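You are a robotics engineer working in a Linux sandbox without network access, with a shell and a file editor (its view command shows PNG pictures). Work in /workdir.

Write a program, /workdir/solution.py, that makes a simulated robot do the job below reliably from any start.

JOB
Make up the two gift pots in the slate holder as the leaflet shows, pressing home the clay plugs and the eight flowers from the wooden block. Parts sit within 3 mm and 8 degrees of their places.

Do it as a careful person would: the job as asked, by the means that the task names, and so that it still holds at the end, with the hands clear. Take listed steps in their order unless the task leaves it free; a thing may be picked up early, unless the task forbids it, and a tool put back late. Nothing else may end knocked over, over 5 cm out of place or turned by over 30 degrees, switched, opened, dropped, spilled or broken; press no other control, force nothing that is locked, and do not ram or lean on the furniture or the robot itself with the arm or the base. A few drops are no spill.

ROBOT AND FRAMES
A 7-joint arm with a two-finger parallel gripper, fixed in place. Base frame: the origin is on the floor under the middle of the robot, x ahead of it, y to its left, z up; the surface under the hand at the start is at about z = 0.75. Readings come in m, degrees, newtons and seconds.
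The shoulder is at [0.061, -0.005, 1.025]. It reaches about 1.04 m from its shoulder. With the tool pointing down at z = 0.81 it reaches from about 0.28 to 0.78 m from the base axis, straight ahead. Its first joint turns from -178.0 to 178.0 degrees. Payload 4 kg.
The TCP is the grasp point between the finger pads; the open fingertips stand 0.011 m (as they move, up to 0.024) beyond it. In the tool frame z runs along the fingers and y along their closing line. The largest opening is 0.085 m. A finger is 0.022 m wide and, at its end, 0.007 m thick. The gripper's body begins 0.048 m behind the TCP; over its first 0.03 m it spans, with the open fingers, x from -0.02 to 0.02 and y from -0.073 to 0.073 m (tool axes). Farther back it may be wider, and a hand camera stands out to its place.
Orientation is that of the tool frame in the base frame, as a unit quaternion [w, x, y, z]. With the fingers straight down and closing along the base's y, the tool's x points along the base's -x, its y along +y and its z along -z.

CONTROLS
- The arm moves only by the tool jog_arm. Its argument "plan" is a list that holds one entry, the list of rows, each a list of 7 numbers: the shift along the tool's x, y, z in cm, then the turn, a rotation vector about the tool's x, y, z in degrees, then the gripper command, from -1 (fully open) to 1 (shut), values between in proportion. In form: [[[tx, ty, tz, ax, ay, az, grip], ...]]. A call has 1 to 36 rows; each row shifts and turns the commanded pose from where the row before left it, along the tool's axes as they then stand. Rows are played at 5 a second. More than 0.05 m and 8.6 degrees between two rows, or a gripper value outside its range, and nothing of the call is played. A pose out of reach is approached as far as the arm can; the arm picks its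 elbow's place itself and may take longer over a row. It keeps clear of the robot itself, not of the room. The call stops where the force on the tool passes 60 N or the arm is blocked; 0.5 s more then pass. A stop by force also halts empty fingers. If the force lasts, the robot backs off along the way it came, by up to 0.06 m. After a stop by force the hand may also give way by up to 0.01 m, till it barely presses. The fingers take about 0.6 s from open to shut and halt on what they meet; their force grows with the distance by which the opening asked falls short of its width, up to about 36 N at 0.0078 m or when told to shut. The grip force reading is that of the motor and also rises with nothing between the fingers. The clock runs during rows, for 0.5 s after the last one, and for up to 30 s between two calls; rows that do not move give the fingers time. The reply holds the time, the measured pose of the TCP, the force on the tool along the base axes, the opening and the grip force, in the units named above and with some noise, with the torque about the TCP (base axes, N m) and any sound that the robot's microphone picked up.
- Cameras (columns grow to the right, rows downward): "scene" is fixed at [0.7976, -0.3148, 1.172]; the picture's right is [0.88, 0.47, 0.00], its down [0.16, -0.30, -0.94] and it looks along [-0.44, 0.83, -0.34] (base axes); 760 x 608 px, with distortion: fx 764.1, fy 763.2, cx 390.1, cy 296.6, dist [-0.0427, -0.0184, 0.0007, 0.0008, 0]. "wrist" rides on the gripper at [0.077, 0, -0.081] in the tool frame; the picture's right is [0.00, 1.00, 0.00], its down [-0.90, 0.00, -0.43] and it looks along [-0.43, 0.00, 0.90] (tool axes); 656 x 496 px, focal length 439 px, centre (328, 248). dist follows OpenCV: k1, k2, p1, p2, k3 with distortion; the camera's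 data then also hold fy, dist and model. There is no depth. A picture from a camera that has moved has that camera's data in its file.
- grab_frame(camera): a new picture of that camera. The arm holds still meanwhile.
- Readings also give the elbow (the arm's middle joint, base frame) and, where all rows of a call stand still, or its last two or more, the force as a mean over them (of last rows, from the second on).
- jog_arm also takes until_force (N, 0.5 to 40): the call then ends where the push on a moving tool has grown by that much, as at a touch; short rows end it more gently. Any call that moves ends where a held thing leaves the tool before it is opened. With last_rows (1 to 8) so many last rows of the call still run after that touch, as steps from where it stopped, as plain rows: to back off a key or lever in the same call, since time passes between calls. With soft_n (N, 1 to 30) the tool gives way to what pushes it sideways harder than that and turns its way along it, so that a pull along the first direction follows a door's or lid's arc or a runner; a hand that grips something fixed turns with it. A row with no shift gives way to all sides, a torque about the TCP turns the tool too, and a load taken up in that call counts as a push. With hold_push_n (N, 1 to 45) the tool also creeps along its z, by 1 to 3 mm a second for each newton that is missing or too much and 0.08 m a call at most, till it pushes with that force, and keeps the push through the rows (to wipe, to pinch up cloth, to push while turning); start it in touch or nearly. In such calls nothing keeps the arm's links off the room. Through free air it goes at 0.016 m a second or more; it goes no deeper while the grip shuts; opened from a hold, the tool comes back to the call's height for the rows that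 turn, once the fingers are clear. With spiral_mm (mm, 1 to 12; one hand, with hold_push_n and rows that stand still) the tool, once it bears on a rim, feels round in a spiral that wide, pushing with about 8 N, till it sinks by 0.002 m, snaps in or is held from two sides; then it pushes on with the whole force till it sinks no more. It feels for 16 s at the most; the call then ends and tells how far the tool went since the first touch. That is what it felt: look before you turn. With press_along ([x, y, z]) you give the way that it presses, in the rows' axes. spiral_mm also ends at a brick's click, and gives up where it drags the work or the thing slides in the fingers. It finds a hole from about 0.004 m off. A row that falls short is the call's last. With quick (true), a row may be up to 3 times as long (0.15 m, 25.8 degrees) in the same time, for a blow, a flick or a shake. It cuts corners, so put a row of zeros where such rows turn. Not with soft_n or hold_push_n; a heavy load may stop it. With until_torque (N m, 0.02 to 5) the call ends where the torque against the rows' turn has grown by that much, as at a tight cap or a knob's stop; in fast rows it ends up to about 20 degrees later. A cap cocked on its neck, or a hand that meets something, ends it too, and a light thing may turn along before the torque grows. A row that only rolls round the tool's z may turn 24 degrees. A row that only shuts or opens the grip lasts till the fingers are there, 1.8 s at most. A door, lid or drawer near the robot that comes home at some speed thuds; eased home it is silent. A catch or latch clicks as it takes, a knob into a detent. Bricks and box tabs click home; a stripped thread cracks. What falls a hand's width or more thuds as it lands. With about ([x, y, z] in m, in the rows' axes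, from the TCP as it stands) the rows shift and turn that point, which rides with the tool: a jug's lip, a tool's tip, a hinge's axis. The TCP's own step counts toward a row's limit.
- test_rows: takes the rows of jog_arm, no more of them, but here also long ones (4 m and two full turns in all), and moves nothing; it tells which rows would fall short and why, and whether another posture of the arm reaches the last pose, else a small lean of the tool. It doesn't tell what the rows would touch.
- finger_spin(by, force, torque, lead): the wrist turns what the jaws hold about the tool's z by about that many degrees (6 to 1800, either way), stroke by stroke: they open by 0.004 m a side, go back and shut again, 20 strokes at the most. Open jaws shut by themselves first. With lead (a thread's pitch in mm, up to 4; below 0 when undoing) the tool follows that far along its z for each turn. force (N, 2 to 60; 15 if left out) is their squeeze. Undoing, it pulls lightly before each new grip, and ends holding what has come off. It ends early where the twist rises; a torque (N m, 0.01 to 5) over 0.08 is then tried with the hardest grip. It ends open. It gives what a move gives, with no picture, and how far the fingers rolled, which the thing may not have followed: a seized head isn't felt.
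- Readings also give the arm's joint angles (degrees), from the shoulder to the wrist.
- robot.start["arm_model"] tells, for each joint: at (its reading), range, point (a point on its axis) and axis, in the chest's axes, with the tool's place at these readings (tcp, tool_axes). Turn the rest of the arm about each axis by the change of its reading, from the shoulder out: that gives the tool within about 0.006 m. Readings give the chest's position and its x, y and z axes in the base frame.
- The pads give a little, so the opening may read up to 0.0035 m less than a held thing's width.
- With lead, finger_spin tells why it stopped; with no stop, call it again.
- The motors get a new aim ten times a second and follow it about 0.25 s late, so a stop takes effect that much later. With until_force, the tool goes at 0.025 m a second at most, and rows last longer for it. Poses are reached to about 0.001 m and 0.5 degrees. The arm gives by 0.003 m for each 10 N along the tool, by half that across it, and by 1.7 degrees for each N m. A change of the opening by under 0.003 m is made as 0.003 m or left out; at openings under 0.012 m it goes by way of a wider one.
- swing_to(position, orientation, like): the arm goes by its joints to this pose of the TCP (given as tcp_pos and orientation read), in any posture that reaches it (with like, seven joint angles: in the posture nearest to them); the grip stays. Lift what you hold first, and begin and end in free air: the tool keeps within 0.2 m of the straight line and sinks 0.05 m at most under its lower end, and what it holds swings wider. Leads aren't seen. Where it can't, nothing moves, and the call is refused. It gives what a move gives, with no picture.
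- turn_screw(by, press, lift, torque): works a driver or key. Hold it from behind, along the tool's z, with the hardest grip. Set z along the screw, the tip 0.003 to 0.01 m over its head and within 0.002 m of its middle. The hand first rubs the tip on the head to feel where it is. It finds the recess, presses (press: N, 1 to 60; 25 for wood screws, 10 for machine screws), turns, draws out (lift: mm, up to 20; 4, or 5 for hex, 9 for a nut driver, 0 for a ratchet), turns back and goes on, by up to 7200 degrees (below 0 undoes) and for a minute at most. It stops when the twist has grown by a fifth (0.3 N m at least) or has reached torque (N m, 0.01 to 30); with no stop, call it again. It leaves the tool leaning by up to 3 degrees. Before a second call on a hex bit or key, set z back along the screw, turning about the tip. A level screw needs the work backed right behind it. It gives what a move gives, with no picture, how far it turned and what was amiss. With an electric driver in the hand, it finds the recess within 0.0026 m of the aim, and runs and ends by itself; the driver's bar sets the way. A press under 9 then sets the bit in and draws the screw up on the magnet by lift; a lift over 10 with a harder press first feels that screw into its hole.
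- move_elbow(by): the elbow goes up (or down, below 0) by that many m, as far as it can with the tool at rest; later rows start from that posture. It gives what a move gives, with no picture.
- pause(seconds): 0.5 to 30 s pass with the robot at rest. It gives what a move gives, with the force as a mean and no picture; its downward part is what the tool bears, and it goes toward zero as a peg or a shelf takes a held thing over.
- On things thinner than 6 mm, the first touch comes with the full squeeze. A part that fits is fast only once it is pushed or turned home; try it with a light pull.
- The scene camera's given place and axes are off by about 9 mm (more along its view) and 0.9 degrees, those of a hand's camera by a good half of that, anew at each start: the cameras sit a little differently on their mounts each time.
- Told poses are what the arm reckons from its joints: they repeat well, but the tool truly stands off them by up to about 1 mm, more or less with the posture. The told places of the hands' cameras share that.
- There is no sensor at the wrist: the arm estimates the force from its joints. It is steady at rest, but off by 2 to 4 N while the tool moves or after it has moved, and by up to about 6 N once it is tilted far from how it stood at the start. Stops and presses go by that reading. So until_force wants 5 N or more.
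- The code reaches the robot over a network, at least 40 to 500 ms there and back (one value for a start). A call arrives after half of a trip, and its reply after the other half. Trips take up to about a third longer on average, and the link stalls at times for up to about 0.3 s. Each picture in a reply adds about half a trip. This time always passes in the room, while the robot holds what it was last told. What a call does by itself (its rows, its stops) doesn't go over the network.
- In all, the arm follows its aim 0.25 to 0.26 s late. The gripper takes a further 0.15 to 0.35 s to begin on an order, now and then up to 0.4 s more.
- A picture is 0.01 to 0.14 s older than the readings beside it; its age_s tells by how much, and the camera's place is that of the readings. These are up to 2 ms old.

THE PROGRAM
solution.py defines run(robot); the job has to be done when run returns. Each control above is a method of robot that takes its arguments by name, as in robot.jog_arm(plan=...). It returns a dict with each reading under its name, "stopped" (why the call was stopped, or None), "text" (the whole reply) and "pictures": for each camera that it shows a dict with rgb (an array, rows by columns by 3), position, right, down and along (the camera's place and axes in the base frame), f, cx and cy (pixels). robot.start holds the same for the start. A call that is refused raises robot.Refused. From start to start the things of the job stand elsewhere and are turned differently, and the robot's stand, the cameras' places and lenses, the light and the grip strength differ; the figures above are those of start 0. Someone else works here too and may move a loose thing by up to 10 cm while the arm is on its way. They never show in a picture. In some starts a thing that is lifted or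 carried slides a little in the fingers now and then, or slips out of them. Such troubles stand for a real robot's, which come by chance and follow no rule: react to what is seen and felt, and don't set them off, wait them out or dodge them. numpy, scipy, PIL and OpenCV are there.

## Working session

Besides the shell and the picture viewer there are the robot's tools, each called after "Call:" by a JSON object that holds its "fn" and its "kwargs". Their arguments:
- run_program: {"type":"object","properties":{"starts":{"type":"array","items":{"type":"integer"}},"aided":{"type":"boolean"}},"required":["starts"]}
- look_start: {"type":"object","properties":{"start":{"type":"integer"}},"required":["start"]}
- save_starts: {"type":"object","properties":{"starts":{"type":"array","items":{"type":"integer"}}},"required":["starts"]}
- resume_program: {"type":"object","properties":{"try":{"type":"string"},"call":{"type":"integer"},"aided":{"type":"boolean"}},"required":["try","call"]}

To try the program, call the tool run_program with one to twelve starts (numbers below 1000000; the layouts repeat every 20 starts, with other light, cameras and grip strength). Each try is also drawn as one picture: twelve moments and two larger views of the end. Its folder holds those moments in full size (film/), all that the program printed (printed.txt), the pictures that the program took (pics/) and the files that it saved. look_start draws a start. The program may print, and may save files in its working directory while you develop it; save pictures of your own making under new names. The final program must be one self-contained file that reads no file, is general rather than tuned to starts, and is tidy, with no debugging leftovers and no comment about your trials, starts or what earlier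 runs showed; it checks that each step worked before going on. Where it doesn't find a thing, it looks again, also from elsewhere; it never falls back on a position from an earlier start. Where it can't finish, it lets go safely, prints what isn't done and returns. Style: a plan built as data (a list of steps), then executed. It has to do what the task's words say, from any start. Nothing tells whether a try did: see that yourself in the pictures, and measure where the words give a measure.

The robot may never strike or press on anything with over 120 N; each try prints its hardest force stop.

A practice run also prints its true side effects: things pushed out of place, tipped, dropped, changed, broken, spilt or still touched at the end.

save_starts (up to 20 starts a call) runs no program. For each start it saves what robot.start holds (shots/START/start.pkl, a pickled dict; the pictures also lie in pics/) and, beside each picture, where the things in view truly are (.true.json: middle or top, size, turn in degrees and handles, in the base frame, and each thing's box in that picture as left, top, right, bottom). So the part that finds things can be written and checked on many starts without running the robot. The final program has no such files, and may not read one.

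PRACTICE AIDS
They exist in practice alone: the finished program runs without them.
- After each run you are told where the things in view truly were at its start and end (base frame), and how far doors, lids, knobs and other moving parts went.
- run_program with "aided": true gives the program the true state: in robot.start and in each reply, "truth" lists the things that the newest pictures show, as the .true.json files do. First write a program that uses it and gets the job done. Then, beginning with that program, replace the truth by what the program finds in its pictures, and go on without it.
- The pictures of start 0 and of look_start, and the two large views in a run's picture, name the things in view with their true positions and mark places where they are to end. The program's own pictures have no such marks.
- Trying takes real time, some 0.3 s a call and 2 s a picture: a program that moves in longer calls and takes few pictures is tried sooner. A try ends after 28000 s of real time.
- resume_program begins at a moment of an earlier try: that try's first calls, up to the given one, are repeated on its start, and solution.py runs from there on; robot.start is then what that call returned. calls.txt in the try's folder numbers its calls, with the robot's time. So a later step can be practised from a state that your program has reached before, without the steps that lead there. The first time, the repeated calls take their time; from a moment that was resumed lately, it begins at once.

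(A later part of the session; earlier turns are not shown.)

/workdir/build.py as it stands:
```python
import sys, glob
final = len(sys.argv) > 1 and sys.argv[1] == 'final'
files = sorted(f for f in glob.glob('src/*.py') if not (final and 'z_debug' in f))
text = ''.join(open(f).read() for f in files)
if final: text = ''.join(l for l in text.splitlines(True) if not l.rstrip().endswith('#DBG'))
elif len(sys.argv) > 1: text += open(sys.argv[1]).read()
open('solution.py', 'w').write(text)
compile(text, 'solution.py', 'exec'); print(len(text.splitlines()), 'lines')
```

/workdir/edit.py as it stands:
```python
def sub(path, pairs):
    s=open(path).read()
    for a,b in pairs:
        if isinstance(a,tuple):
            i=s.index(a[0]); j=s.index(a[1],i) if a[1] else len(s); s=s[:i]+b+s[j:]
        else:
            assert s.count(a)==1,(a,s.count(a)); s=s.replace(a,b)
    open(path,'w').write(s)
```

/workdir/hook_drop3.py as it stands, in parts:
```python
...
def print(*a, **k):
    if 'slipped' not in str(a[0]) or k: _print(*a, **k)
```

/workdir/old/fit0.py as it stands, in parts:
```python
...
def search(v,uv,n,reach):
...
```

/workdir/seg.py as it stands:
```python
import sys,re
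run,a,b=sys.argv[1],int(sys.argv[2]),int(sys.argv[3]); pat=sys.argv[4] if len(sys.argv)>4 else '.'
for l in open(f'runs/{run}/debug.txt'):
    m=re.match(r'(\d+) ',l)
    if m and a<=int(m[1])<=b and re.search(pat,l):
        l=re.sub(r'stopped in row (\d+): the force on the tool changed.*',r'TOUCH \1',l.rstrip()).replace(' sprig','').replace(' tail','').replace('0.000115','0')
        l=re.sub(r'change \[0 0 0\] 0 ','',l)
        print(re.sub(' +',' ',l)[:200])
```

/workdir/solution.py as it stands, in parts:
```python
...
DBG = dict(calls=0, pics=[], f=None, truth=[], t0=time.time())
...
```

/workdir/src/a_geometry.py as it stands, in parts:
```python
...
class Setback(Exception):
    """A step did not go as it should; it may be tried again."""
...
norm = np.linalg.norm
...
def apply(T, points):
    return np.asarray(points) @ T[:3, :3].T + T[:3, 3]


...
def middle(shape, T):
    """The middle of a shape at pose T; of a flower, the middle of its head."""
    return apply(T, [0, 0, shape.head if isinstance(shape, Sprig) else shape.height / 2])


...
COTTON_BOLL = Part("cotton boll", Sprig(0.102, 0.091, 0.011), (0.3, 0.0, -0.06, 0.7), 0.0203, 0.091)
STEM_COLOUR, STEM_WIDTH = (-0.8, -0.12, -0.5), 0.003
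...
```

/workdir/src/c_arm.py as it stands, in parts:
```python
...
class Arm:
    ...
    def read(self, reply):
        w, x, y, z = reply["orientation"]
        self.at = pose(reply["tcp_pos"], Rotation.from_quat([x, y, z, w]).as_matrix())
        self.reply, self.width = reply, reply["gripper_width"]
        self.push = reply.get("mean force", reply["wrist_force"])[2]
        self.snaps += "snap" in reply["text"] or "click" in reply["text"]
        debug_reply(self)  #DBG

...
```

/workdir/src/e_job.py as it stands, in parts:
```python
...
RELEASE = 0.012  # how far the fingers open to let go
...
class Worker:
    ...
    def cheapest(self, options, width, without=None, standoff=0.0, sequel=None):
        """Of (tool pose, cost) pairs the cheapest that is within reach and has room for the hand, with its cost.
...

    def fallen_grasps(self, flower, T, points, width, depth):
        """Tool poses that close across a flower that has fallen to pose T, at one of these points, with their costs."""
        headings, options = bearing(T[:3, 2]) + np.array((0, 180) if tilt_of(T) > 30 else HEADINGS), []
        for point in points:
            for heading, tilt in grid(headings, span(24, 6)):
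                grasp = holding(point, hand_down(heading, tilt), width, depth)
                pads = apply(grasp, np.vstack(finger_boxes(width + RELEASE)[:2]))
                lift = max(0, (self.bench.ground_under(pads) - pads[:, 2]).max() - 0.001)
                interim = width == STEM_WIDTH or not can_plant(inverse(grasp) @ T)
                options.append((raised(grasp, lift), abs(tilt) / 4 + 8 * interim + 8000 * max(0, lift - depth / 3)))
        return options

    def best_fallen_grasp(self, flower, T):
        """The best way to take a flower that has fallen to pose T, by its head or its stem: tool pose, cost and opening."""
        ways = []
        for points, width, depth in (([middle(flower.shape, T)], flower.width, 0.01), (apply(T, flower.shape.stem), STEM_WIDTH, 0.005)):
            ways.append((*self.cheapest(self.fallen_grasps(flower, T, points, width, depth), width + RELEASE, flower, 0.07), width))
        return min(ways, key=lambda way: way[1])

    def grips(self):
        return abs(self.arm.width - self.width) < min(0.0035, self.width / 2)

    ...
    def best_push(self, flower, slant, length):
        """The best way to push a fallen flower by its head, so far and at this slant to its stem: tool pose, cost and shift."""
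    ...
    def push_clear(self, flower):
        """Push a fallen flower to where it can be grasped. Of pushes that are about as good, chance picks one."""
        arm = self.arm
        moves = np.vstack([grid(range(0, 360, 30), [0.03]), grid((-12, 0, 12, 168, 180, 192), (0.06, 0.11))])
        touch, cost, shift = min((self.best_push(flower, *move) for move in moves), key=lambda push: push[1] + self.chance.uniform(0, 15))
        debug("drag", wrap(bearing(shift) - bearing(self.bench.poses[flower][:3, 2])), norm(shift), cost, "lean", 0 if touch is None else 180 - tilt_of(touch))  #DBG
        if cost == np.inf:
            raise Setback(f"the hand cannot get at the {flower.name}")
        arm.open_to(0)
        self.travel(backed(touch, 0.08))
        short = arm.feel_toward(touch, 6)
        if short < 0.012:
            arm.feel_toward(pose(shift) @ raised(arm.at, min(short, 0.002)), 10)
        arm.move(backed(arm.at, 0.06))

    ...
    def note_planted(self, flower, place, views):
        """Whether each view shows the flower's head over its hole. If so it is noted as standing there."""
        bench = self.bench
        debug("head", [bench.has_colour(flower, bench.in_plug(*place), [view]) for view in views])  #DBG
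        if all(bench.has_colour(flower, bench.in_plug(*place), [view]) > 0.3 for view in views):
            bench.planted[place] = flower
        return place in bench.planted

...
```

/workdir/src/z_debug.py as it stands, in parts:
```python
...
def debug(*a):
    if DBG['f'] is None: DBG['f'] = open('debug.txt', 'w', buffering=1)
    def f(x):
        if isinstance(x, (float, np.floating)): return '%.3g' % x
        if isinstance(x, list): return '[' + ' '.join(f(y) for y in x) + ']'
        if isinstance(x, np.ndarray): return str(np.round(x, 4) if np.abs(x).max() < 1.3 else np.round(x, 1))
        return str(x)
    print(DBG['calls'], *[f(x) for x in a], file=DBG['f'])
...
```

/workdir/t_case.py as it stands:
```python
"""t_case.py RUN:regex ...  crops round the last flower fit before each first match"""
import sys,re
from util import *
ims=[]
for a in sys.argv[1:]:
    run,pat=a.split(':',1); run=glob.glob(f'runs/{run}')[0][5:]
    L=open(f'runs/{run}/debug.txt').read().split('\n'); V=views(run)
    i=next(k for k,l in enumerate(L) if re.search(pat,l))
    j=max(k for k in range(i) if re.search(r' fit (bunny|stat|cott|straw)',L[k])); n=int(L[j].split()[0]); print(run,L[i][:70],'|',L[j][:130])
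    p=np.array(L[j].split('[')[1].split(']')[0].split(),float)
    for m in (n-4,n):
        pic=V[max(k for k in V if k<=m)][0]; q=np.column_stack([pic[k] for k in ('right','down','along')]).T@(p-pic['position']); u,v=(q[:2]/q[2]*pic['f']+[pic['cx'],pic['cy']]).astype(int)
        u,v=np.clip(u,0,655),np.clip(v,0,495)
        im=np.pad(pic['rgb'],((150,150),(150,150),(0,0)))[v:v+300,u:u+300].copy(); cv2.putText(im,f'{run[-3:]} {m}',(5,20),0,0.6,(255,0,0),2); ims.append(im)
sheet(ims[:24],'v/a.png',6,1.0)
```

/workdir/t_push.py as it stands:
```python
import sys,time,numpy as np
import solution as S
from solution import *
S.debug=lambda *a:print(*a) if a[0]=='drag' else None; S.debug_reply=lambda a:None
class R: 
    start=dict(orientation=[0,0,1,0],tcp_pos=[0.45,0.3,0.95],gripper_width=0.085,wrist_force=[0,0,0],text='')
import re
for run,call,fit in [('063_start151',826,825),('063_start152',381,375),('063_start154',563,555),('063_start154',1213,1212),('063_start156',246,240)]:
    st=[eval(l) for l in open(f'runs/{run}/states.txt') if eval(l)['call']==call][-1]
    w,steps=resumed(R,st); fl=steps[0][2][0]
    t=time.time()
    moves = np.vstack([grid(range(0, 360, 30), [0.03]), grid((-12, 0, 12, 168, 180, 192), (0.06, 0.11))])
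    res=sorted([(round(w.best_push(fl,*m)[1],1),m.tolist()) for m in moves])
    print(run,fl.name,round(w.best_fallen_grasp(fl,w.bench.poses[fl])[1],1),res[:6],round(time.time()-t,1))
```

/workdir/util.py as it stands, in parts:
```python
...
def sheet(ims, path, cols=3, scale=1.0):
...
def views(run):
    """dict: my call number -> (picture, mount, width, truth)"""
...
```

Call:
{"fn": "run_program", "kwargs": {"starts": [157,158,159,160,161,162], "aided": true}}

```text
start 157: the program ran to its end; ended at 1741 s after 847 calls; force stops 0; side effects: none; picture: runs/068_start157/film.png
truly, at the start (base frame, m): slate pot holder middle [0.19, 0.515, 0.774], turned 31.0 degrees; white gift pot middle [0.324, 0.632, 0.786], turned 96.0 degrees; blue gift pot middle [0.22, 0.749, 0.786], turned 36.0 degrees; green clay plug middle [0.213, 0.362, 0.788], turned -126.0 degrees; wired bunny tail middle [0.39, 0.3, 0.801], turned -43.0 degrees; wired bunny tail middle [0.468, 0.296, 0.801], turned -43.0 degrees; wired bunny tail middle [0.458, 0.373, 0.801], turned -43.0 degrees; wired cotton boll middle [0.535, 0.368, 0.815], turned -43.0 degrees; brown clay plug middle [-0.017, 0.69, 0.788], turned 19.0 degrees; wired statice sprig middle [0.434, 0.259, 0.798], turned -43.0 degrees; wired statice sprig middle [0.424, 0.336, 0.798], turned -43.0 degrees; wired statice sprig middle [0.502, 0.332, 0.798], turned -43.0 degrees; wired straw flower middle [0.491, 0.409, 0.814], turned -43.0 degrees; flower block middle [0.463, 0.334, 0.771], turned -43.0 degrees; grey project board middle [0.28, 0.504, 0.754], turned -43.0 degrees
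truly, at the end (base frame, m): slate pot holder middle [0.19, 0.515, 0.774], turned 31.0 degrees; white gift pot middle [0.145, 0.49, 0.796], turned 113.0 degrees; blue gift pot middle [0.233, 0.541, 0.796], turned 42.0 degrees; green clay plug middle [0.145, 0.49, 0.802], turned -88.0 degrees; wired bunny tail middle [0.152, 0.504, 0.854], turned 37.0 degrees; wired bunny tail middle [0.153, 0.478, 0.854], turned -95.0 degrees; wired bunny tail middle [0.13, 0.49, 0.854], turned -46.0 degrees; wired cotton boll middle [0.145, 0.49, 0.869], turned -172.0 degrees; brown clay plug middle [0.233, 0.541, 0.802], turned 36.0 degrees; wired statice sprig middle [0.218, 0.539, 0.851], turned 89.0 degrees; wired statice sprig middle [0.239, 0.555, 0.851], turned 43.0 degrees; wired statice sprig middle [0.242, 0.529, 0.851], turned -15.0 degrees; wired straw flower middle [0.233, 0.541, 0.868], turned -90.0 degrees; grey project board middle [0.28, 0.504, 0.754], turned -43.0 degrees; flower block middle [0.463, 0.334, 0.771], turned -43.0 degrees
green plug into the white pot: the fingers did not get the green plug
bunny tail into the green plug, front: the bunny tail sticks in the flower block
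statice into the brown plug, back left: the statice sprig stood askew in its hole
Not done: []

start 158: the program ran to its end; ended at 2018 s after 1032 calls; force stops 0; side effects: none; picture: runs/068_start158/film.png
truly, at the start (base frame, m): slate pot holder middle [0.237, 0.515, 0.774], turned -122.0 degrees; white gift pot middle [0.006, 0.483, 0.786], turned -145.0 degrees; blue gift pot middle [0.165, 0.667, 0.786], turned -50.0 degrees; green clay plug middle [0.397, 0.526, 0.788], turned -104.0 degrees; wired bunny tail middle [0.39, 0.243, 0.801], turned -41.0 degrees; wired bunny tail middle [0.468, 0.241, 0.801], turned -41.0 degrees; wired bunny tail middle [0.456, 0.319, 0.801], turned -41.0 degrees; wired cotton boll middle [0.532, 0.316, 0.815], turned -41.0 degrees; brown clay plug middle [0.248, 0.372, 0.788], turned 17.0 degrees; wired statice sprig middle [0.435, 0.204, 0.798], turned -41.0 degrees; wired statice sprig middle [0.423, 0.281, 0.798], turned -41.0 degrees; wired statice sprig middle [0.501, 0.279, 0.798], turned -41.0 degrees; wired straw flower middle [0.486, 0.356, 0.814], turned -41.0 degrees; grey project board middle [0.273, 0.444, 0.754], turned -41.0 degrees; flower block middle [0.461, 0.28, 0.771], turned -41.0 degrees
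truly, at the end (base frame, m): slate pot holder middle [0.237, 0.516, 0.774], turned -122.0 degrees; white gift pot middle [0.265, 0.561, 0.796], turned -160.0 degrees; blue gift pot middle [0.21, 0.473, 0.796], turned -70.0 degrees; green clay plug middle [0.265, 0.561, 0.802], turned -120.0 degrees; wired bunny tail middle [0.278, 0.569, 0.854], turned 171.0 degrees; wired bunny tail middle [0.265, 0.546, 0.854], turned 142.0 degrees; wired bunny tail middle [0.388, 0.604, 0.754], turned 65.0 degrees; wired cotton boll middle [0.114, 0.601, 0.765], turned -129.0 degrees; brown clay plug middle [0.21, 0.473, 0.802], turned -7.0 degrees; wired statice sprig middle [0.198, 0.482, 0.851], turned -87.0 degrees; wired statice sprig middle [0.224, 0.479, 0.851], turned -137.0 degrees; wired statice sprig middle [0.208, 0.458, 0.851], turned -132.0 degrees; wired straw flower middle [0.21, 0.473, 0.868], turned 46.0 degrees; grey project board middle [0.273, 0.444, 0.754], turned -41.0 degrees; gift pot pair leaflet middle [0.505, 0.647, 0.883], turned -45.0 degrees; flower block middle [0.461, 0.28, 0.771], turned -41.0 degrees
bunny tail into the green plug, back left: the bunny tail cannot be taken by its head
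bunny tail into the green plug, back left: the bunny tail cannot be taken by its head
bunny tail into the green plug, back left: the bunny tail cannot be taken by its head
bunny tail into the green plug, back left: the bunny tail cannot be taken by its head
cotton boll into the green plug, middle: the fingers did not get the cotton boll
cotton boll into the green plug, middle: the fingers did not get the cotton boll
cotton boll into the green plug, middle: the fingers did not get the cotton boll
cotton boll into the green plug, middle: the fingers did not get the cotton boll
Not done: ['bunny tail into the green plug, back left', 'cotton boll into the green plug, middle']

start 159: the program ran to its end; ended at 1575 s after 726 calls; force stops 0; side effects: none; picture: runs/068_start159/film.png
truly, at the start (base frame, m): slate pot holder middle [0.469, 0.04, 0.774], turned 81.0 degrees; white gift pot middle [0.453, 0.346, 0.786], turned 99.0 degrees; blue gift pot middle [0.35, 0.031, 0.786], turned -106.0 degrees; green clay plug middle [0.342, 0.12, 0.788], turned -136.0 degrees; wired bunny tail middle [0.395, -0.206, 0.801], turned -86.0 degrees; wired bunny tail middle [0.449, -0.263, 0.801], turned -86.0 degrees; wired bunny tail middle [0.495, -0.2, 0.801], turned -86.0 degrees; wired cotton boll middle [0.548, -0.256, 0.815], turned -86.0 degrees; brown clay plug middle [0.298, 0.266, 0.788], turned 165.0 degrees; wired statice sprig middle [0.399, -0.266, 0.798], turned -86.0 degrees; wired statice sprig middle [0.445, -0.203, 0.798], turned -86.0 degrees; wired statice sprig middle [0.499, -0.259, 0.798], turned -86.0 degrees; wired straw flower middle [0.544, -0.196, 0.814], turned -86.0 degrees; grey project board middle [0.456,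 0.019, 0.754], turned -86.0 degrees; flower block middle [0.472, -0.231, 0.771], turned -86.0 degrees; gift pot pair leaflet middle [0.762, -0.06, 0.883], turned -90.0 degrees
truly, at the end (base frame, m): slate pot holder middle [0.469, 0.04, 0.774], turned 81.0 degrees; white gift pot middle [0.462, -0.011, 0.796], turned 57.0 degrees; blue gift pot middle [0.478, 0.091, 0.796], turned -89.0 degrees; green clay plug middle [0.462, -0.011, 0.802], turned -163.0 degrees; wired bunny tail middle [0.477, -0.014, 0.854], turned -80.0 degrees; wired bunny tail middle [0.452, -0.022, 0.854], turned -155.0 degrees; wired bunny tail middle [0.458, 0.004, 0.854], turned -121.0 degrees; wired cotton boll middle [0.462, -0.011, 0.869], turned 24.0 degrees; brown clay plug middle [0.478, 0.091, 0.802], turned 77.0 degrees; wired statice sprig middle [0.474, 0.106, 0.851], turned -32.0 degrees; wired statice sprig middle [0.493, 0.088, 0.851], turned 100.0 degrees; wired statice sprig middle [0.468, 0.08, 0.851], turned -94.0 degrees; wired straw flower middle [0.478, 0.091, 0.868], turned 9.0 degrees; grey project board middle [0.456, 0.019, 0.754], turned -86.0 degrees; flower block middle [0.472, -0.231, 0.771], turned -86.0 degrees; gift pot pair leaflet middle [0.762, -0.06, 0.883], turned -90.0 degrees
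Not done: []

start 160: the program ran to its end; ended at 3471 s after 1732 calls; force stops 0; side effects: none; picture: runs/068_start160/film.png
truly, at the start (base frame, m): slate pot holder middle [0.554, 0.44, 0.774], turned -6.0 degrees; white gift pot middle [0.122, 0.634, 0.776], turned -173.0 degrees; blue gift pot middle [0.254, 0.657, 0.786], turned 122.0 degrees; green clay plug middle [0.288, 0.454, 0.788], turned -130.0 degrees; wired bunny tail middle [0.569, 0.208, 0.801], turned -44.0 degrees; wired bunny tail middle [0.647, 0.203, 0.801], turned -44.0 degrees; wired bunny tail middle [0.638, 0.281, 0.801], turned -44.0 degrees; wired cotton boll middle [0.715, 0.275, 0.815], turned -43.0 degrees; brown clay plug middle [0.305, 0.754, 0.788], turned 83.0 degrees; wired statice sprig middle [0.613, 0.167, 0.798], turned -44.0 degrees; wired statice sprig middle [0.603, 0.244, 0.798], turned -44.0 degrees; wired statice sprig middle [0.681, 0.239, 0.798], turned -44.0 degrees; wired straw flower middle [0.671, 0.316, 0.814], turned -44.0 degrees; grey project board middle [0.461, 0.414, 0.754], turned -44.0 degrees; flower block middle [0.642, 0.242, 0.771], turned -44.0 degrees
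truly, at the end (base frame, m): slate pot holder middle [0.555, 0.44, 0.774], turned -6.0 degrees; white gift pot middle [0.502, 0.446, 0.796], turned 60.0 degrees; blue gift pot middle [0.606, 0.434, 0.796], turned 86.0 degrees; green clay plug middle [0.502, 0.446, 0.802], turned -128.0 degrees; wired bunny tail middle [0.516, 0.451, 0.854], turned -135.0 degrees; wired bunny tail middle [0.5, 0.431, 0.854], turned 105.0 degrees; wired bunny tail middle [0.49, 0.455, 0.854], turned -89.0 degrees; wired cotton boll middle [0.473, 0.468, 0.863], turned -56.0 degrees; brown clay plug middle [0.606, 0.434, 0.802], turned -7.0 degrees; wired statice sprig middle [0.617, 0.38, 0.781], turned 170.0 degrees; wired statice sprig middle [0.601, 0.289, 0.764], turned 163.0 degrees; wired statice sprig middle [0.61, 0.494, 0.764], turned -114.0 degrees; wired straw flower middle [0.606, 0.434, 0.868], turned 20.0 degrees; grey project board middle [0.461, 0.414, 0.754], turned -44.0 degrees; gift pot pair leaflet middle [0.682, 0.612, 0.883], turned -45.0 degrees; flower block middle [0.642, 0.242, 0.771], turned -44.0 degrees
statice into the brown plug, front: the statice sprig cannot be taken by its head
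statice into the brown plug, front: the statice sprig cannot be taken by its head
statice into the brown plug, front: the statice sprig cannot be taken by its head
statice into the brown plug, front: the statice sprig cannot be taken by its head
statice into the brown plug, back left: the statice sprig cannot be taken by its head
statice into the brown plug, back left: the statice sprig cannot be taken by its head
statice into the brown plug, back left: the statice sprig cannot be taken by its head
statice into the brown plug, back left: the statice sprig cannot be taken by its head
statice into the brown plug, back right: the statice sprig cannot be taken by its head
statice into the brown plug, back right: the statice sprig cannot be taken by its head
statice into the brown plug, back right: something is in the way to the statice sprig
cotton boll into the green plug, middle: the hand cannot get at the cotton boll
cotton boll into the green plug, middle: the hand cannot get at the cotton boll
cotton boll into the green plug, middle: the hand cannot get at the cotton boll
cotton boll into the green plug, middle: the hand cannot get at the cotton boll
Not done: ['statice into the brown plug, front', 'statice into the brown plug, back left', 'statice into the brown plug, back right', 'cotton boll into the green plug, middle']

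start 161: the program ran to its end; ended at 2661 s after 1130 calls; force stops 0; side effects: gift statice on the floor; gift straw on the floor; picture: runs/068_start161/film.png
truly, at the start (base frame, m): slate pot holder middle [0.316, 0.362, 0.774], turned -89.0 degrees; white gift pot middle [0.008, 0.662, 0.776], turned -158.0 degrees; blue gift pot middle [0.245, 0.734, 0.786], turned 124.0 degrees; green clay plug middle [0.382, 0.614, 0.788], turned 64.0 degrees; wired bunny tail middle [0.458, 0.255, 0.801], turned -43.0 degrees; wired bunny tail middle [0.536, 0.25, 0.801], turned -43.0 degrees; wired bunny tail middle [0.527, 0.328, 0.801], turned -43.0 degrees; wired cotton boll middle [0.603, 0.322, 0.815], turned -43.0 degrees; brown clay plug middle [0.165, 0.684, 0.788], turned 134.0 degrees; wired statice sprig middle [0.502, 0.214, 0.798], turned -44.0 degrees; wired statice sprig middle [0.493, 0.291, 0.798], turned -44.0 degrees; wired statice sprig middle [0.571, 0.286, 0.798], turned -44.0 degrees; wired straw flower middle [0.56, 0.364, 0.814], turned -44.0 degrees; grey project board middle [0.35, 0.461, 0.754], turned -43.0 degrees; flower block middle [0.531, 0.289, 0.771], turned -43.0 degrees; gift pot pair leaflet middle [0.576, 0.647, 0.883], turned -45.0 degrees
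truly, at the end (base frame, m): slate pot holder middle [0.316, 0.362, 0.774], turned -89.0 degrees; white gift pot middle [0.317, 0.413, 0.796], turned 112.0 degrees; blue gift pot middle [0.316, 0.311, 0.796], turned 93.0 degrees; green clay plug middle [0.317, 0.413, 0.802], turned 30.0 degrees; wired bunny tail middle [0.325, 0.4, 0.854], turned 118.0 degrees; wired bunny tail middle [0.302, 0.413, 0.854], turned 129.0 degrees; wired bunny tail middle [0.325, 0.426, 0.854], turned -82.0 degrees; wired cotton boll middle [0.317, 0.413, 0.869], turned -10.0 degrees; brown clay plug middle [0.316, 0.311, 0.802], turned 28.0 degrees; wired statice sprig middle [0.324, 0.324, 0.851], turned -83.0 degrees; wired statice sprig middle [0.301, 0.312, 0.851], turned -144.0 degrees; grey project board middle [0.35, 0.461, 0.754], turned -43.0 degrees; flower block middle [0.531, 0.289, 0.771], turned -43.0 degrees
statice into the brown plug, back right: the statice sprig is not to be seen
statice into the brown plug, back right: the statice sprig is not to be seen
statice into the brown plug, back right: the statice sprig is not to be seen
statice into the brown plug, back right: the statice sprig is not to be seen
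straw flower into the brown plug, middle: the straw flower is not to be seen
straw flower into the brown plug, middle: the straw flower is not to be seen
straw flower into the brown plug, middle: the straw flower is not to be seen
straw flower into the brown plug, middle: the straw flower is not to be seen
Not done: ['statice into the brown plug, back right', 'straw flower into the brown plug, middle']

start 162: the program ran to its end; ended at 2371 s after 1169 calls; force stops 0; side effects: none; picture: runs/068_start162/film.png
truly, at the start (base frame, m): slate pot holder middle [0.415, 0.547, 0.774], turned -43.0 degrees; white gift pot middle [0.031, 0.554, 0.786], turned -166.0 degrees; blue gift pot middle [0.257, 0.421, 0.786], turned 134.0 degrees; green clay plug middle [0.106, 0.675, 0.788], turned -94.0 degrees; wired bunny tail middle [0.455, 0.242, 0.801], turned -42.0 degrees; wired bunny tail middle [0.534, 0.239, 0.801], turned -42.0 degrees; wired bunny tail middle [0.523, 0.316, 0.801], turned -42.0 degrees; wired cotton boll middle [0.6, 0.312, 0.815], turned -42.0 degrees; brown clay plug middle [0.182, 0.569, 0.788], turned 80.0 degrees; wired statice sprig middle [0.5, 0.202, 0.798], turned -42.0 degrees; wired statice sprig middle [0.489, 0.279, 0.798], turned -42.0 degrees; wired statice sprig middle [0.567, 0.276, 0.798], turned -42.0 degrees; wired straw flower middle [0.555, 0.352, 0.814], turned -42.0 degrees; flower block middle [0.528, 0.277, 0.771], turned -42.0 degrees
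truly, at the end (base frame, m): slate pot holder middle [0.416, 0.547, 0.774], turned -43.0 degrees; white gift pot middle [0.377, 0.584, 0.796], turned 161.0 degrees; blue gift pot middle [0.454, 0.511, 0.796], turned 122.0 degrees; green clay plug middle [0.377, 0.584, 0.802], turned -168.0 degrees; wired bunny tail middle [0.392, 0.579, 0.854], turned -41.0 degrees; wired bunny tail middle [0.366, 0.574, 0.854], turned -143.0 degrees; wired bunny tail middle [0.374, 0.598, 0.854], turned -83.0 degrees; wired cotton boll middle [0.377, 0.584, 0.869], turned 52.0 degrees; brown clay plug middle [0.454, 0.511, 0.802], turned 78.0 degrees; wired statice sprig middle [0.449, 0.526, 0.851], turned 133.0 degrees; wired statice sprig middle [0.468, 0.508, 0.851], turned 145.0 degrees; wired statice sprig middle [0.444, 0.5, 0.851], turned 42.0 degrees; wired straw flower middle [0.584, 0.486, 0.756], turned -147.0 degrees; gift pot pair leaflet middle [0.6, 0.614, 0.883], turned -45.0 degrees; grey project board middle [0.343, 0.445, 0.754], turned -42.0 degrees; flower block middle [0.528, 0.277, 0.771], turned -42.0 degrees
bunny tail into the green plug, front: the bunny tail cannot be taken by its head
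bunny tail into the green plug, back left: the bunny tail stood askew in its hole
statice into the brown plug, back right: the statice sprig does not go in
straw flower into the brown plug, middle: the hand cannot get at the straw flower
straw flower into the brown plug, middle: the hand cannot get at the straw flower
straw flower into the brown plug, middle: the hand cannot get at the straw flower
straw flower into the brown plug, middle: the hand cannot get at the straw flower
Not done: ['straw flower into the brown plug, middle']
```

```bash
cd /workdir; cat > t_pushes.py <<'EOF'
import sys,re,glob,numpy as np
for run in sorted(r for a in sys.argv[1:] for r in glob.glob(f'runs/{a}*')):
    L=open(f'{run}/debug.txt').read().split('\n'); fits=[i for i,l in enumerate(L) if re.search(r' fit (bunny|stat|cott|straw)',l)]
    P=lambda i:np.array(L[i].split('[')[1].split(']')[0].split(),float)*1000
    last=None; rep=0
    for i,l in enumerate(L):
        if ' drag ' in l:
            j=max(k for k in fits if k<i); nx=[k for k in fits if k>i]
            ways=[x for x in L[j:i] if ' ways ' in x][0].split('(')[1].split(',')[0]
            jogs=[x for x in L[i:i+9] if ' jog ' in x][:5]
            moved=np.linalg.norm(P(nx[1])-P(j)) if len(nx)>1 else -1
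            same=last is not None and np.linalg.norm(P(j)-last)<6
            rep=rep+1 if same else 0; last=P(j)
            if rep<3: print(run[-3:],l.split()[0],L[j].split()[2][:3],P(j).round().astype(int).tolist(),'t',L[j].split('tilt ')[1][:4],'cost',ways,'|',' '.join(l.split()[2:]),'| moved %.0f'%moved,' '.join(x.split(']')[0].split()[-1]+('T' if 'TOUCH' in x else 'X' if 'reach' in x else '') for x in jogs[2:4]))
EOF
python3 t_pushes.py 068
```

```text
158 230 bun [363, 619, 754] t 85.6 cost inf | 150 0.036 122 lean 12 | moved 23 776.6 779.4
158 248 bun [381, 605, 754] t 83.6 cost 77.5 | 150 0.036 95.5 lean 12 | moved 1 784.9 787.1
158 266 bun [382, 604, 754] t 83.6 cost 77.9 | 150 0.036 95.9 lean 12 | moved 1 784.9 786.7
158 284 bun [382, 604, 755] t 84.1 cost 70.8 | 150 0.036 90 lean 12 | moved 1 784.8 786.8
159 509 sta [517, 9, 780] t 48.4 cost 53.5 | -150 0.036 27.3 lean 0.000115 | moved 26 813. 814.4
160 513 sta [611, 494, 763] t 104. cost 227.0 | 120 0.036 98 lean 12 | moved 1 814.6 873.2
160 530 sta [611, 494, 763] t 104. cost 233.6 | 120 0.036 98.7 lean 12 | moved 1 814.5 872.9
160 547 sta [610, 494, 763] t 105. cost 229.8 | 120 0.036 100 lean 12 | moved 1 814.6 872.9
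160 1527 cot [745, 411, 752] t 92.4 cost inf | 0 0.036 inf lean 24 | moved 4 1052.7 1052.7
160 1554 cot [742, 413, 754] t 89.2 cost inf | 0 0.036 inf lean 24 | moved 1 1052.9 1052.6
160 1581 cot [743, 413, 753] t 89.2 cost inf | 0 0.036 inf lean 24 | moved 1 1053. 1052.9
160 1651 str [594, 391, 787] t 117. cost 48.0 | -12 0.066 28.3 lean 12 | moved 44 786.2 786.6
162 158 bun [424, 470, 783] t 48.6 cost 39.1 | -180 0.066 26.1 lean 0.000115 | moved 26 813.7 814.5
162 176 bun [409, 464, 762] t 84.7 cost 35.7 | -12 0.066 17.5 lean 0.000115 | moved 17 789.4 790.1
162 194 bun [423, 454, 762] t 83.0 cost 46.6 | -12 0.066 18 lean 0.000115 | moved 31 789.2 793.
162 212 bun [449, 438, 762] t 84.9 cost 61.7 | 12 0.066 15.7 lean 0.000115 | moved 33 789.2 790.1
162 1081 str [583, 485, 757] t 82.9 cost inf | 0 0.036 inf lean 12 | moved 0 1054.3 1052.7
162 1108 str [583, 485, 757] t 83.2 cost inf | 0 0.036 inf lean 12 | moved 1 1052.6 1051.9
162 1135 str [583, 485, 756] t 83.3 cost inf | 0 0.036 inf lean 12 | moved 1 1053.2 1054.
```

```bash
cd /workdir && python3 t_case.py "068*158:SETBACK the bunny tail cannot" "068*158:SETBACK the fingers did not get the cot" "068*160:SETBACK the statice sprig cannot" "068*160:SETBACK something is in" "068*160:SETBACK the hand cannot get at" "068*162:SETBACK the hand cannot get at"
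```

```text
068_start158 289 SETBACK the bunny tail cannot be taken by its head | 284 fit bunny tail [0.3815 0.604  0.7548] yaw 54.0 tilt 84.1 score 0.92 err [0.5 -1 0.8] -7.96 85
068_start158 894 SETBACK the fingers did not get the cotton boll | 832 fit statice sprig [0.3433 0.433  0.7634] yaw -41.2 tilt 80.3 score 0.899 err [0.3 -1 -0.6] 27.8 84
068_start160 568 SETBACK the statice sprig cannot be taken by its head | 564 fit statice sprig [0.6106 0.4939 0.7635] yaw -144.9 tilt 105.6 score 0.843 err [0.6 -0.1 -0.5] 28.1 105
068_start160 1411 SETBACK something is in the way to the statice sprig | 1407 fit statice sprig [0.6366 0.351  0.7642] yaw -8.2 tilt 78.1 score 0.819 err [0.6 -1 0.2] 16.8 84
068_start160 1527 SETBACK the hand cannot get at the cotton boll | 1527 fit cotton boll [0.7452 0.411  0.7518] yaw 46.7 tilt 92.4 score 0.443 err [267 -54 -112] -18.3 6
068_start162 1081 SETBACK the hand cannot get at the straw flower | 1081 fit straw flower [0.5828 0.485  0.7573] yaw 41.4 tilt 82.9 score 0.738 err [-1.2 -1 1.3] 8.44 84
```

View /workdir/v/a.png

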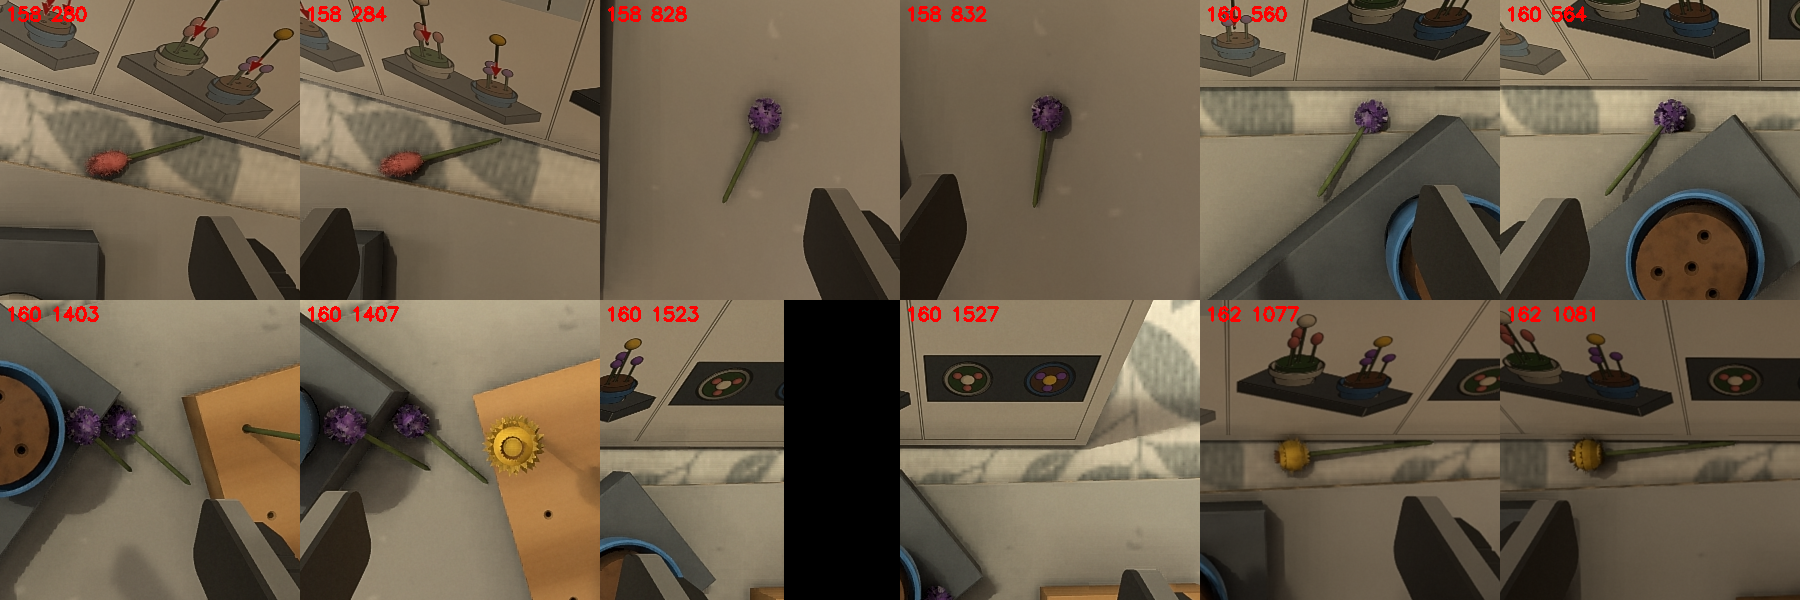

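```bash
cd /workdir && python3 seg.py 068_start158 855 925 "share|rack|SETBACK|=====|DROP" | cut -c1-100 | head -24; python3 - <<'EOF'
from util import *
V=views('068_start158'); ks=sorted(V)
n=[int(l.split()[0]) for l in open('runs/068_start158/debug.txt') if ' rack ' in l and int(l.split()[0])>870][0]
ims=[]
for k in [k for k in ks if k<=n][-3:]:
    im=V[k][0]['rgb'].copy(); cv2.putText(im,str(k),(5,20),0,0.6,(255,0,0),2); ims.append(im)
sheet(ims,'v/a.png',3,0.8)
EOF
```

```text
859 ===== cotton boll into the green plug, middle
870 PRACTICE DROP at [0.2771 0.535 0.905 ]
872 SETBACK the cotton boll slipped out of the fingers
874 ===== cotton boll into the green plug, middle
881 share 0 cot 0.5
881 share 1 cot 0.333
881 share 2 cot 0.333
881 share 3 cot 0.333
881 share 4 str 1
881 share 5 cot 0.333
881 share 6 cot 0.333
881 share 7 cot 0.667
881 rack [str]
894 SETBACK the fingers did not get the cotton boll
896 ===== cotton boll into the green plug, middle
903 share 0 cot 0.308
903 share 1 cot 0.205
903 share 2 bun 0
903 share 3 bun 0
903 share 4 str 1
903 share 5 cot 0.333
903 share 6 cot 0.333
903 share 7 cot 0.641
903 rack [str]
```

View /workdir/v/a.png

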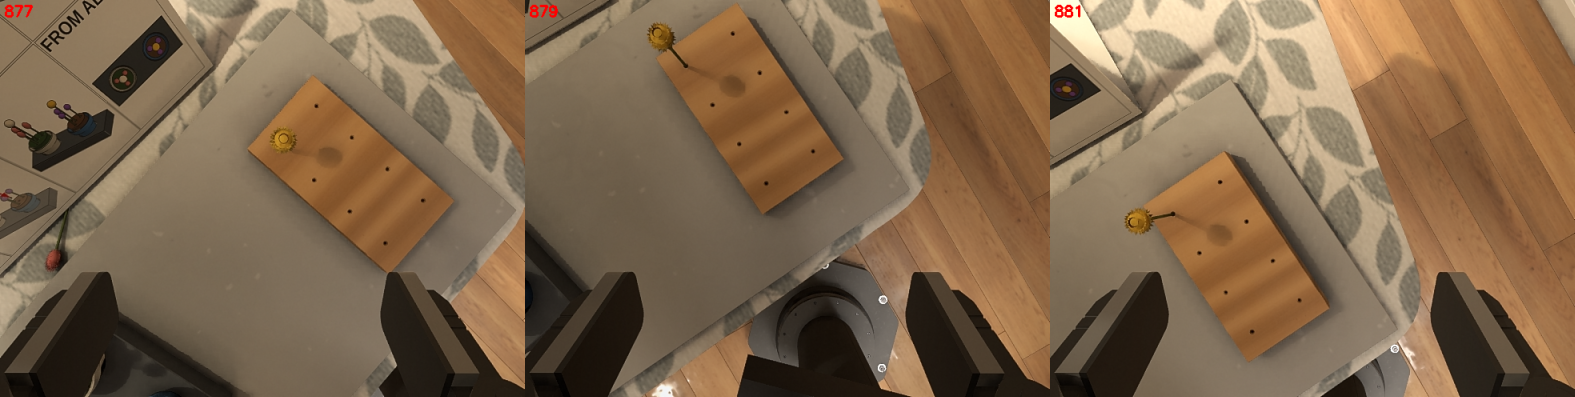

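```bash
cd /workdir && python3 - <<'EOF'
import glob,re,collections
one=collections.defaultdict(list); three=collections.defaultdict(list)
for f in sorted(glob.glob('runs/0[56]*/debug.txt')):
    step=''
    for l in open(f):
        if '=====' in l: step=l.split()[2]
        if re.match(r'\d+ head \[',l):
            v=[float(x) for x in l.split('[')[1].split(']')[0].split()]
            (one if len(v)==1 else three)[step].append((round(min(v),2),f[5:8]+f[14:17],l.split()[0],v))
for k in one: print(k,len(one[k]),[x[:3] for x in sorted(one[k])[:8]])
for k in three: print(k,len(three[k]),[x[1:] for x in sorted(three[k])[::-1][:7]])
EOF
```

```text
bunny 55 [(0.0, '058145', '421'), (0.46, '058147', '267'), (0.85, '058146', '391'), (0.92, '068162', '357'), (1.0, '058145', '266'), (1.0, '058145', '336'), (1.0, '058145', '466'), (1.0, '058146', '188')]
statice 47 [(0.92, '058145', '683'), (0.92, '058147', '916'), (0.92, '058148', '1064'), (0.92, '058150', '529'), (0.92, '063151', '480'), (0.92, '063152', '780'), (0.92, '063153', '570'), (0.92, '063153', '717')]
cotton 14 [(1.0, '058145', '751'), (1.0, '058146', '889'), (1.0, '058148', '1156'), (1.0, '058149', '679'), (1.0, '058150', '653'), (1.0, '063151', '731'), (1.0, '063152', '848'), (1.0, '063153', '990')]
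straw 17 [(1.0, '058145', '849'), (1.0, '058146', '955'), (1.0, '058147', '1228'), (1.0, '058147', '1253'), (1.0, '058148', '1299'), (1.0, '058149', '742'), (1.0, '058150', '745'), (1.0, '063152', '942')]
bunny 104 [('068161', '238', [1.0, 1.0, 1.0]), ('068162', '462', [0.0, 0.0, 0.0]), ('068162', '387', [0.0, 0.0, 0.0]), ('068162', '307', [0.0, 0.0, 0.0]), ('068162', '232', [0.0, 0.0, 0.0]), ('068162', '145', [0.0, 0.0, 0.0]), ('068161', '280', [0.0, 0.0, 0.0])]
statice 95 [('058146', '781', [1.0, 1.0, 1.0]), ('068162', '905', [0.0, 0.0, 0.0]), ('068162', '870', [0.0, 0.0, 0.0]), ('068162', '789', [0.923, 0.0, 0.0]), ('068162', '693', [0.0, 0.0, 0.0]), ('068162', '597', [0.0, 0.0, 0.0]), ('068162', '532', [0.0, 0.0, 0.0])]
cotton 33 [('068158', '953', [1.0, 0.462, 0.769]), ('068158', '887', [0.923, 0.462, 0.692]), ('068158', '931', [1.0, 0.385, 0.769]), ('068158', '909', [1.0, 0.308, 0.769]), ('063156', '1094', [0.231, 0.923, 0.231]), ('063153', '948', [0.231, 1.0, 0.231]), ('063152', '808', [0.231, 0.846, 0.385])]
straw 31 [('068162', '1149', [0.0, 0.0, 0.0]), ('068162', '1122', [0.0, 0.0, 0.0]), ('068162', '1095', [0.0, 0.0, 0.0]), ('068162', '1068', [0.0, 0.0, 0.0]), ('068161', '999', [0.0, 0.0, 0.0]), ('068161', '930', [0.0, 0.0, 0.0]), ('068161', '861', [0.0, 0.0, 0.0])]
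```

```bash
cd /workdir && cat > e.py <<'EOF'
from edit import sub
sub('src/e_job.py', [
('''        """Whether each view shows the flower's head over its hole. If so it is noted as standing there."""
        bench = self.bench
''','''        """Whether each view shows the flower's head over its hole. If so it is noted as standing there."""
        bench, least = self.bench, 0.7 if flower is COTTON_BOLL else 0.3  # cotton is much like the white pot
'''),
('''[view]) > 0.3 for view in views):''','''[view]) > least for view in views):'''),
('''        if cost == np.inf:
            raise Setback(f"the hand cannot get at''','''        if cost > 60:
            raise Setback(f"the hand cannot get at'''),
])
EOF
python3 e.py; sed -n 76,180p src/b_vision.py; cat final_check.py; python3 build.py final; python3 final_check.py
```

```text
        slope = np.hypot(cv2.Sobel(light, -1, 1, 0), cv2.Sobel(light, -1, 0, 1)) / (light + 1)
        return blurred(np.minimum(slope, 0.1), 4)

    def nearest_edges(self, uv, normals, reach):
        """How many pixels along each normal the next edge lies, and whether there is one."""
        s = np.arange(-reach - 1, reach + 1.01, 0.5)
        cuts = uv[:, None] + s[:, None] * normals[:, None]
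        along = normals[:, None, ::-1] * [-1, 1]
        tones = sum(sample(self.tone, cuts + k * along) for k in (-1.5, 0, 1.5)) / 3
        g = norm(tones[:, 2:] - tones[:, :-2], axis=2)
        a, b, c, s = g[:, :-2], g[:, 1:-1], g[:, 2:], s[2:-2]
        merit = np.where((b >= a) & (b >= c) & (b > 0.12), np.minimum(b, 1) * np.exp(-(s / reach) ** 2), 0)
        best = np.arange(len(uv)), merit.argmax(axis=1)
        offset = s[best[1]] + 0.25 * (a - c)[best] / np.minimum((a - 2 * b + c)[best], -1e-6)
        return offset, (merit[best] > 0) & self.shows(uv)


def scores(shape, T, shifts, views, blur, coarse=False, least=0.6):
    """How well the pictures' edges follow the shape's (1 at best), for each shift of pose T.

    The score falls off if less than the share least of the shape is in sight.
    """
    total, count, whole = 0, 0, 0
    for view in views:
        P, uv, n = view.trace(shape.outline(view.eye(T))[::2] if coarse else shape.edges(view.eye(T)), T)
        weight = 1 / np.exp(-cdist(uv, uv, "sqeuclidean") / 16).sum(axis=1)
        axes = view.camera[:3, :3]
        q = np.float32((P - view.camera[:3, 3]) @ axes) + np.float32(shifts @ axes)[:, None]
        seen = sample(view.grain(blur), q[..., :2] * (view.f / q[..., 2:]) + np.float32(view.centre))
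        total += seen[..., 0] @ (weight * (n[:, 0] ** 2 - n[:, 1] ** 2)) + seen[..., 1] @ (weight * 2 * n[:, 0] * n[:, 1])
        count += seen[..., 2] @ weight
        whole = max(whole, weight.sum())
    return total / np.maximum(count, least * whole)


def best_near(shape, T, shifts, spins, views, blur, axis=UP, coarse=False):
    """The best scoring pose among the shifts of T and its spins about the shape's middle."""
    tries = [turned(T, middle(shape, T), turn(axis, spin)) for spin in spins]
    s = np.array([scores(shape, S, shifts, views, blur, coarse) for S in tries])
    i, j = np.unravel_index(s.argmax(), s.shape)
    return pose(shifts[j]) @ tries[i], s.max()


def fit(shape, T, views, slack, reaches=(5, 4, 3, 2, 2), least=0.6):
    """Draw the shape's edges onto those of the pictures. Gives the pose and its score."""
    slack, moved = np.array(slack), np.zeros(6)
    for reach in reaches:
        J, r = [], []
        for view in views:
            P, uv, n = view.trace(shape.edges(view.eye(T)), T)
            offset, found = view.nearest_edges(uv, n, reach)
            slope = np.stack([((view.project(P + 1e-4 * e) - uv) * n).sum(axis=1) * 1e4 for e in np.eye(3)], axis=1)
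            J.append(np.c_[slope, np.cross(P - T[:3, 3], slope)][found] * slack)
            r.append(offset[found])
        J, r, step = np.vstack(J), np.concatenate(r), np.zeros(6)
        for _ in range(8):
            w = 1 / (1 + ((r - J @ step) / max(0.5, reach / 4)) ** 2)
            step = np.linalg.solve(J.T * w @ J + 4 * np.eye(6), J.T @ (w * r) - 4 * moved)
        moved += step
        shift, spin = np.split(step * slack, 2)
        T = pose(T[:3, 3] + shift, Rotation.from_rotvec(spin).as_matrix() @ T[:3, :3])
    return T, scores(shape, T, np.zeros((1, 3)), views, 0.5, least=least)[0]


def true_mount(picture):
    """Where the camera really sits on the hand, from how it sees the open fingers; and the fit's score."""
    view, T = View(picture, (0, 0, 0), TOLD_MOUNT), np.eye(4)
    view.camera = TOLD_MOUNT
    for half, step, blur in ((0.02, 0.001, 3), (0.001, 0.00025, 1)):
        T, _ = best_near(PADS, T, grid(*[span(half, step)] * 3), [0], [view], blur)
    T, score = fit(PADS, T, [view], [0.01] * 6, (5, 4, 3, 2, 2, 1.5))
    return inverse(T) @ TOLD_MOUNT, score


def lettering(view, holder):
    """How brightly a line of text stands out on the side of the holder that faces its -y."""
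    face = apply(holder, grid(span(0.018, 0.001), [-0.042], np.arange(1, 30) / 1000)).reshape(-1, 29, 3)
    light = np.log(sample(view.rgb, view.project(face)).mean(axis=2) + 4)
    return np.median(light[:, 10:20].max(axis=1) - np.maximum(light[:, :10].min(axis=1), light[:, 20:].min(axis=1)))


def stem_tip(view, head, tip):
    """The pixel where a stem ends that is expected to run from head to tip, or None if no stem shows.

    The stem is a thin line that is greener than what lies on both sides of it.
    """
    log = np.log(blurred(view.rgb, 0.8) + 4)
    green = log @ np.float32([-0.1, 0.8, -1])
    head, tip = view.project(np.array([head, tip]))
    along = unit(tip - head)
    across, steps = along[::-1] * [-1, 1], np.arange(25, 320)
    offsets = grid(span(8, 2), span(0.72, 0.008))
    tracks = head + steps[:, None] * along + (offsets[:, :1] + offsets[:, 1:] * steps)[..., None] * across
    ridge = np.mean([sample(green, tracks + k * across) for k in (-1, 0, 1)], axis=0)
    ridge -= np.maximum(*[sample(green, tracks + k * across) for k in (-8, 8)])
    level = 0.15
    for _ in range(2):
        sums = np.cumsum(np.clip(ridge, 0, 4 * level) - level, axis=1)
        gain = sums - np.minimum.accumulate(sums[:, :50], axis=1)[:, np.minimum(np.arange(len(steps)), 49)]
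        track, end = np.unravel_index(gain.argmax(), gain.shape)
        level = max(0.05, np.median(ridge[track, max(0, end - 15):end + 1]) / 2)
    debug("tip", tip, tracks[track, end] - tip, "gain", gain.max(), "level", level)  #DBG
    return tracks[track, end] if gain.max() > 16 * level else None
import sys,glob,pickle,numpy as np
def last_truth(d):
    L=[]
    with open(d+'/views.pkl','rb') as f:
        while True:
            try: L.append(pickle.load(f))
            except EOFError: break
    return L
def rel(T,H):
    a=np.radians(H['yaw']); d=np.subtract(T['centre'],H['centre'])*1000
    return np.array([np.cos(a)*d[0]+np.sin(a)*d[1],-np.sin(a)*d[0]+np.cos(a)*d[1]])
for d in sorted(sum([glob.glob(f'runs/{a}_*') for a in sys.argv[1:]],[])):
    H=None; hist={}
    for n,m,w,tr,*_ in last_truth(d):
        for t in tr:
            if t['name'].startswith('slate'): H=t
        for t in tr:
            for key,x in (('white',-52),('blue',52),('green',-52),('brown',52)):
                if H and t['name'].startswith(key) and t['centre'][2]<0.806 and t['centre'][2]>0.794:
                    r=rel(t,H)-[x,0]
                    if np.linalg.norm(r)<10:
                        v=(round(r[0],1),round(r[1],1))+(((t['yaw']-H['yaw']+60)%120-60,) if key in('green','brown') else ())
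                        h=hist.setdefault(key,[])
                        if not h or h[-1][1]!=v: h.append((n,v))
    print(d)
    for k in ('white','blue') if 0 else hist: print('  ',k,' '.join('%d:%s'%(n,','.join('%g'%x for x in v)) for n,v in hist[k]))
1640 lines
```

```bash
cd /workdir && cat > tidy_check.py <<'EOF'
import ast,re,collections
s=open('solution.py').read(); t=ast.parse(s)
words=collections.Counter(re.findall(r'[A-Za-z_]\w*',s))
for n in ast.walk(t):
    if isinstance(n,(ast.FunctionDef,ast.ClassDef)) and words[n.name]<2 and not n.name.startswith('__'): print('unused def',n.name)
    if isinstance(n,ast.FunctionDef):
        stored={x.id for x in ast.walk(n) if isinstance(x,ast.Name) and isinstance(x.ctx,ast.Store)}|{a.arg for a in n.args.args}
        loaded={x.id for x in ast.walk(n) if isinstance(x,ast.Name) and not isinstance(x.ctx,ast.Store)}
        u=stored-loaded-{'_','self'}
        if u: print('unused local',n.name,u)
for n in t.body:
    if isinstance(n,ast.Assign):
        for x in ast.walk(n.targets[0]):
            if isinstance(x,ast.Name) and words[x.id]<2: print('unused const',x.id)
attrs=collections.Counter(x.attr for x in ast.walk(t) if isinstance(x,ast.Attribute) and isinstance(x.ctx,ast.Load))
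for x in ast.walk(t):
    if isinstance(x,ast.Attribute) and isinstance(x.ctx,ast.Store) and not attrs[x.attr]: print('unused attr',x.attr)
for i,l in enumerate(s.split('\n'),1):
    if re.search(r'debug|DBG|truth|open\(|pickle',l): print('leftover',i,l)
    if len(l)>132: print('long',i,len(l),l.strip()[:60])
print(len(s.split('\n')),'lines')
EOF
python3 tidy_check.py
```

```text
unused local edges {'eye'}
unused local edges {'eye'}
unused local fallen_grasps {'flower'}
long 1155 136 for points, width, depth in (([middle(flower.shape, T)], flo
long 1348 138 touch, cost, shift = min((self.best_push(flower, *move) for 
1641 lines
```

```bash
cd /workdir && cat > e.py <<'EOF'
from edit import sub
sub('src/e_job.py', [
('''    def fallen_grasps(self, flower, T, points, width, depth):''','''    def fallen_grasps(self, T, points, width, depth):'''),
(('''        ways = []
        for points, width, depth in''','''    def grips(self):'''),
'''        by_head = [middle(flower.shape, T)], flower.width, 0.01
        by_stem = apply(T, flower.shape.stem), STEM_WIDTH, 0.005
        ways = [(*self.cheapest(self.fallen_grasps(T, points, width, depth), width + RELEASE, flower, 0.07), width)
                for points, width, depth in (by_head, by_stem)]
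        return min(ways, key=lambda option: option[1])

'''),
('''        touch, cost, shift = min((self.best_push(flower, *move) for move in moves), key=lambda push: push[1] + self.chance.uniform(0, 15))
''','''        pushes = [self.best_push(flower, slant, length) for slant, length in moves]
        touch, cost, shift = min(pushes, key=lambda push: push[1] + self.chance.uniform(0, 15))
'''),
])
EOF
python3 e.py; python3 build.py final; python3 tidy_check.py; python3 build.py; python3 t_push.py | cut -c1-150; cp -r src old/src11
```

```text
1642 lines
unused local edges {'eye'}
unused local edges {'eye'}
1643 lines
1729 lines
063_start151 straw flower 278.9 [(np.float64(20.9), [0.0, 0.03]), (np.float64(23.7), [330.0, 0.03]), (np.float64(27.9), [-12.0, 0.06]), (np.float64(29
063_start152 bunny tail 37.0 [(np.float64(10.3), [30.0, 0.03]), (np.float64(13.3), [60.0, 0.03]), (np.float64(17.8), [240.0, 0.03]), (np.float64(18.1)
063_start154 statice sprig 225.0 [(np.float64(21.4), [-12.0, 0.11]), (np.float64(22.9), [0.0, 0.11]), (np.float64(24.8), [0.0, 0.06]), (np.float64(29.
063_start154 cotton boll 42.5 [(np.float64(16.8), [30.0, 0.03]), (np.float64(21.2), [270.0, 0.03]), (np.float64(36.5), [240.0, 0.03]), (np.float64(40.
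063_start156 bunny tail 40.5 [(np.float64(21.7), [12.0, 0.06]), (np.float64(22.7), [30.0, 0.03]), (np.float64(23.2), [0.0, 0.03]), (np.float64(23.9), 
```

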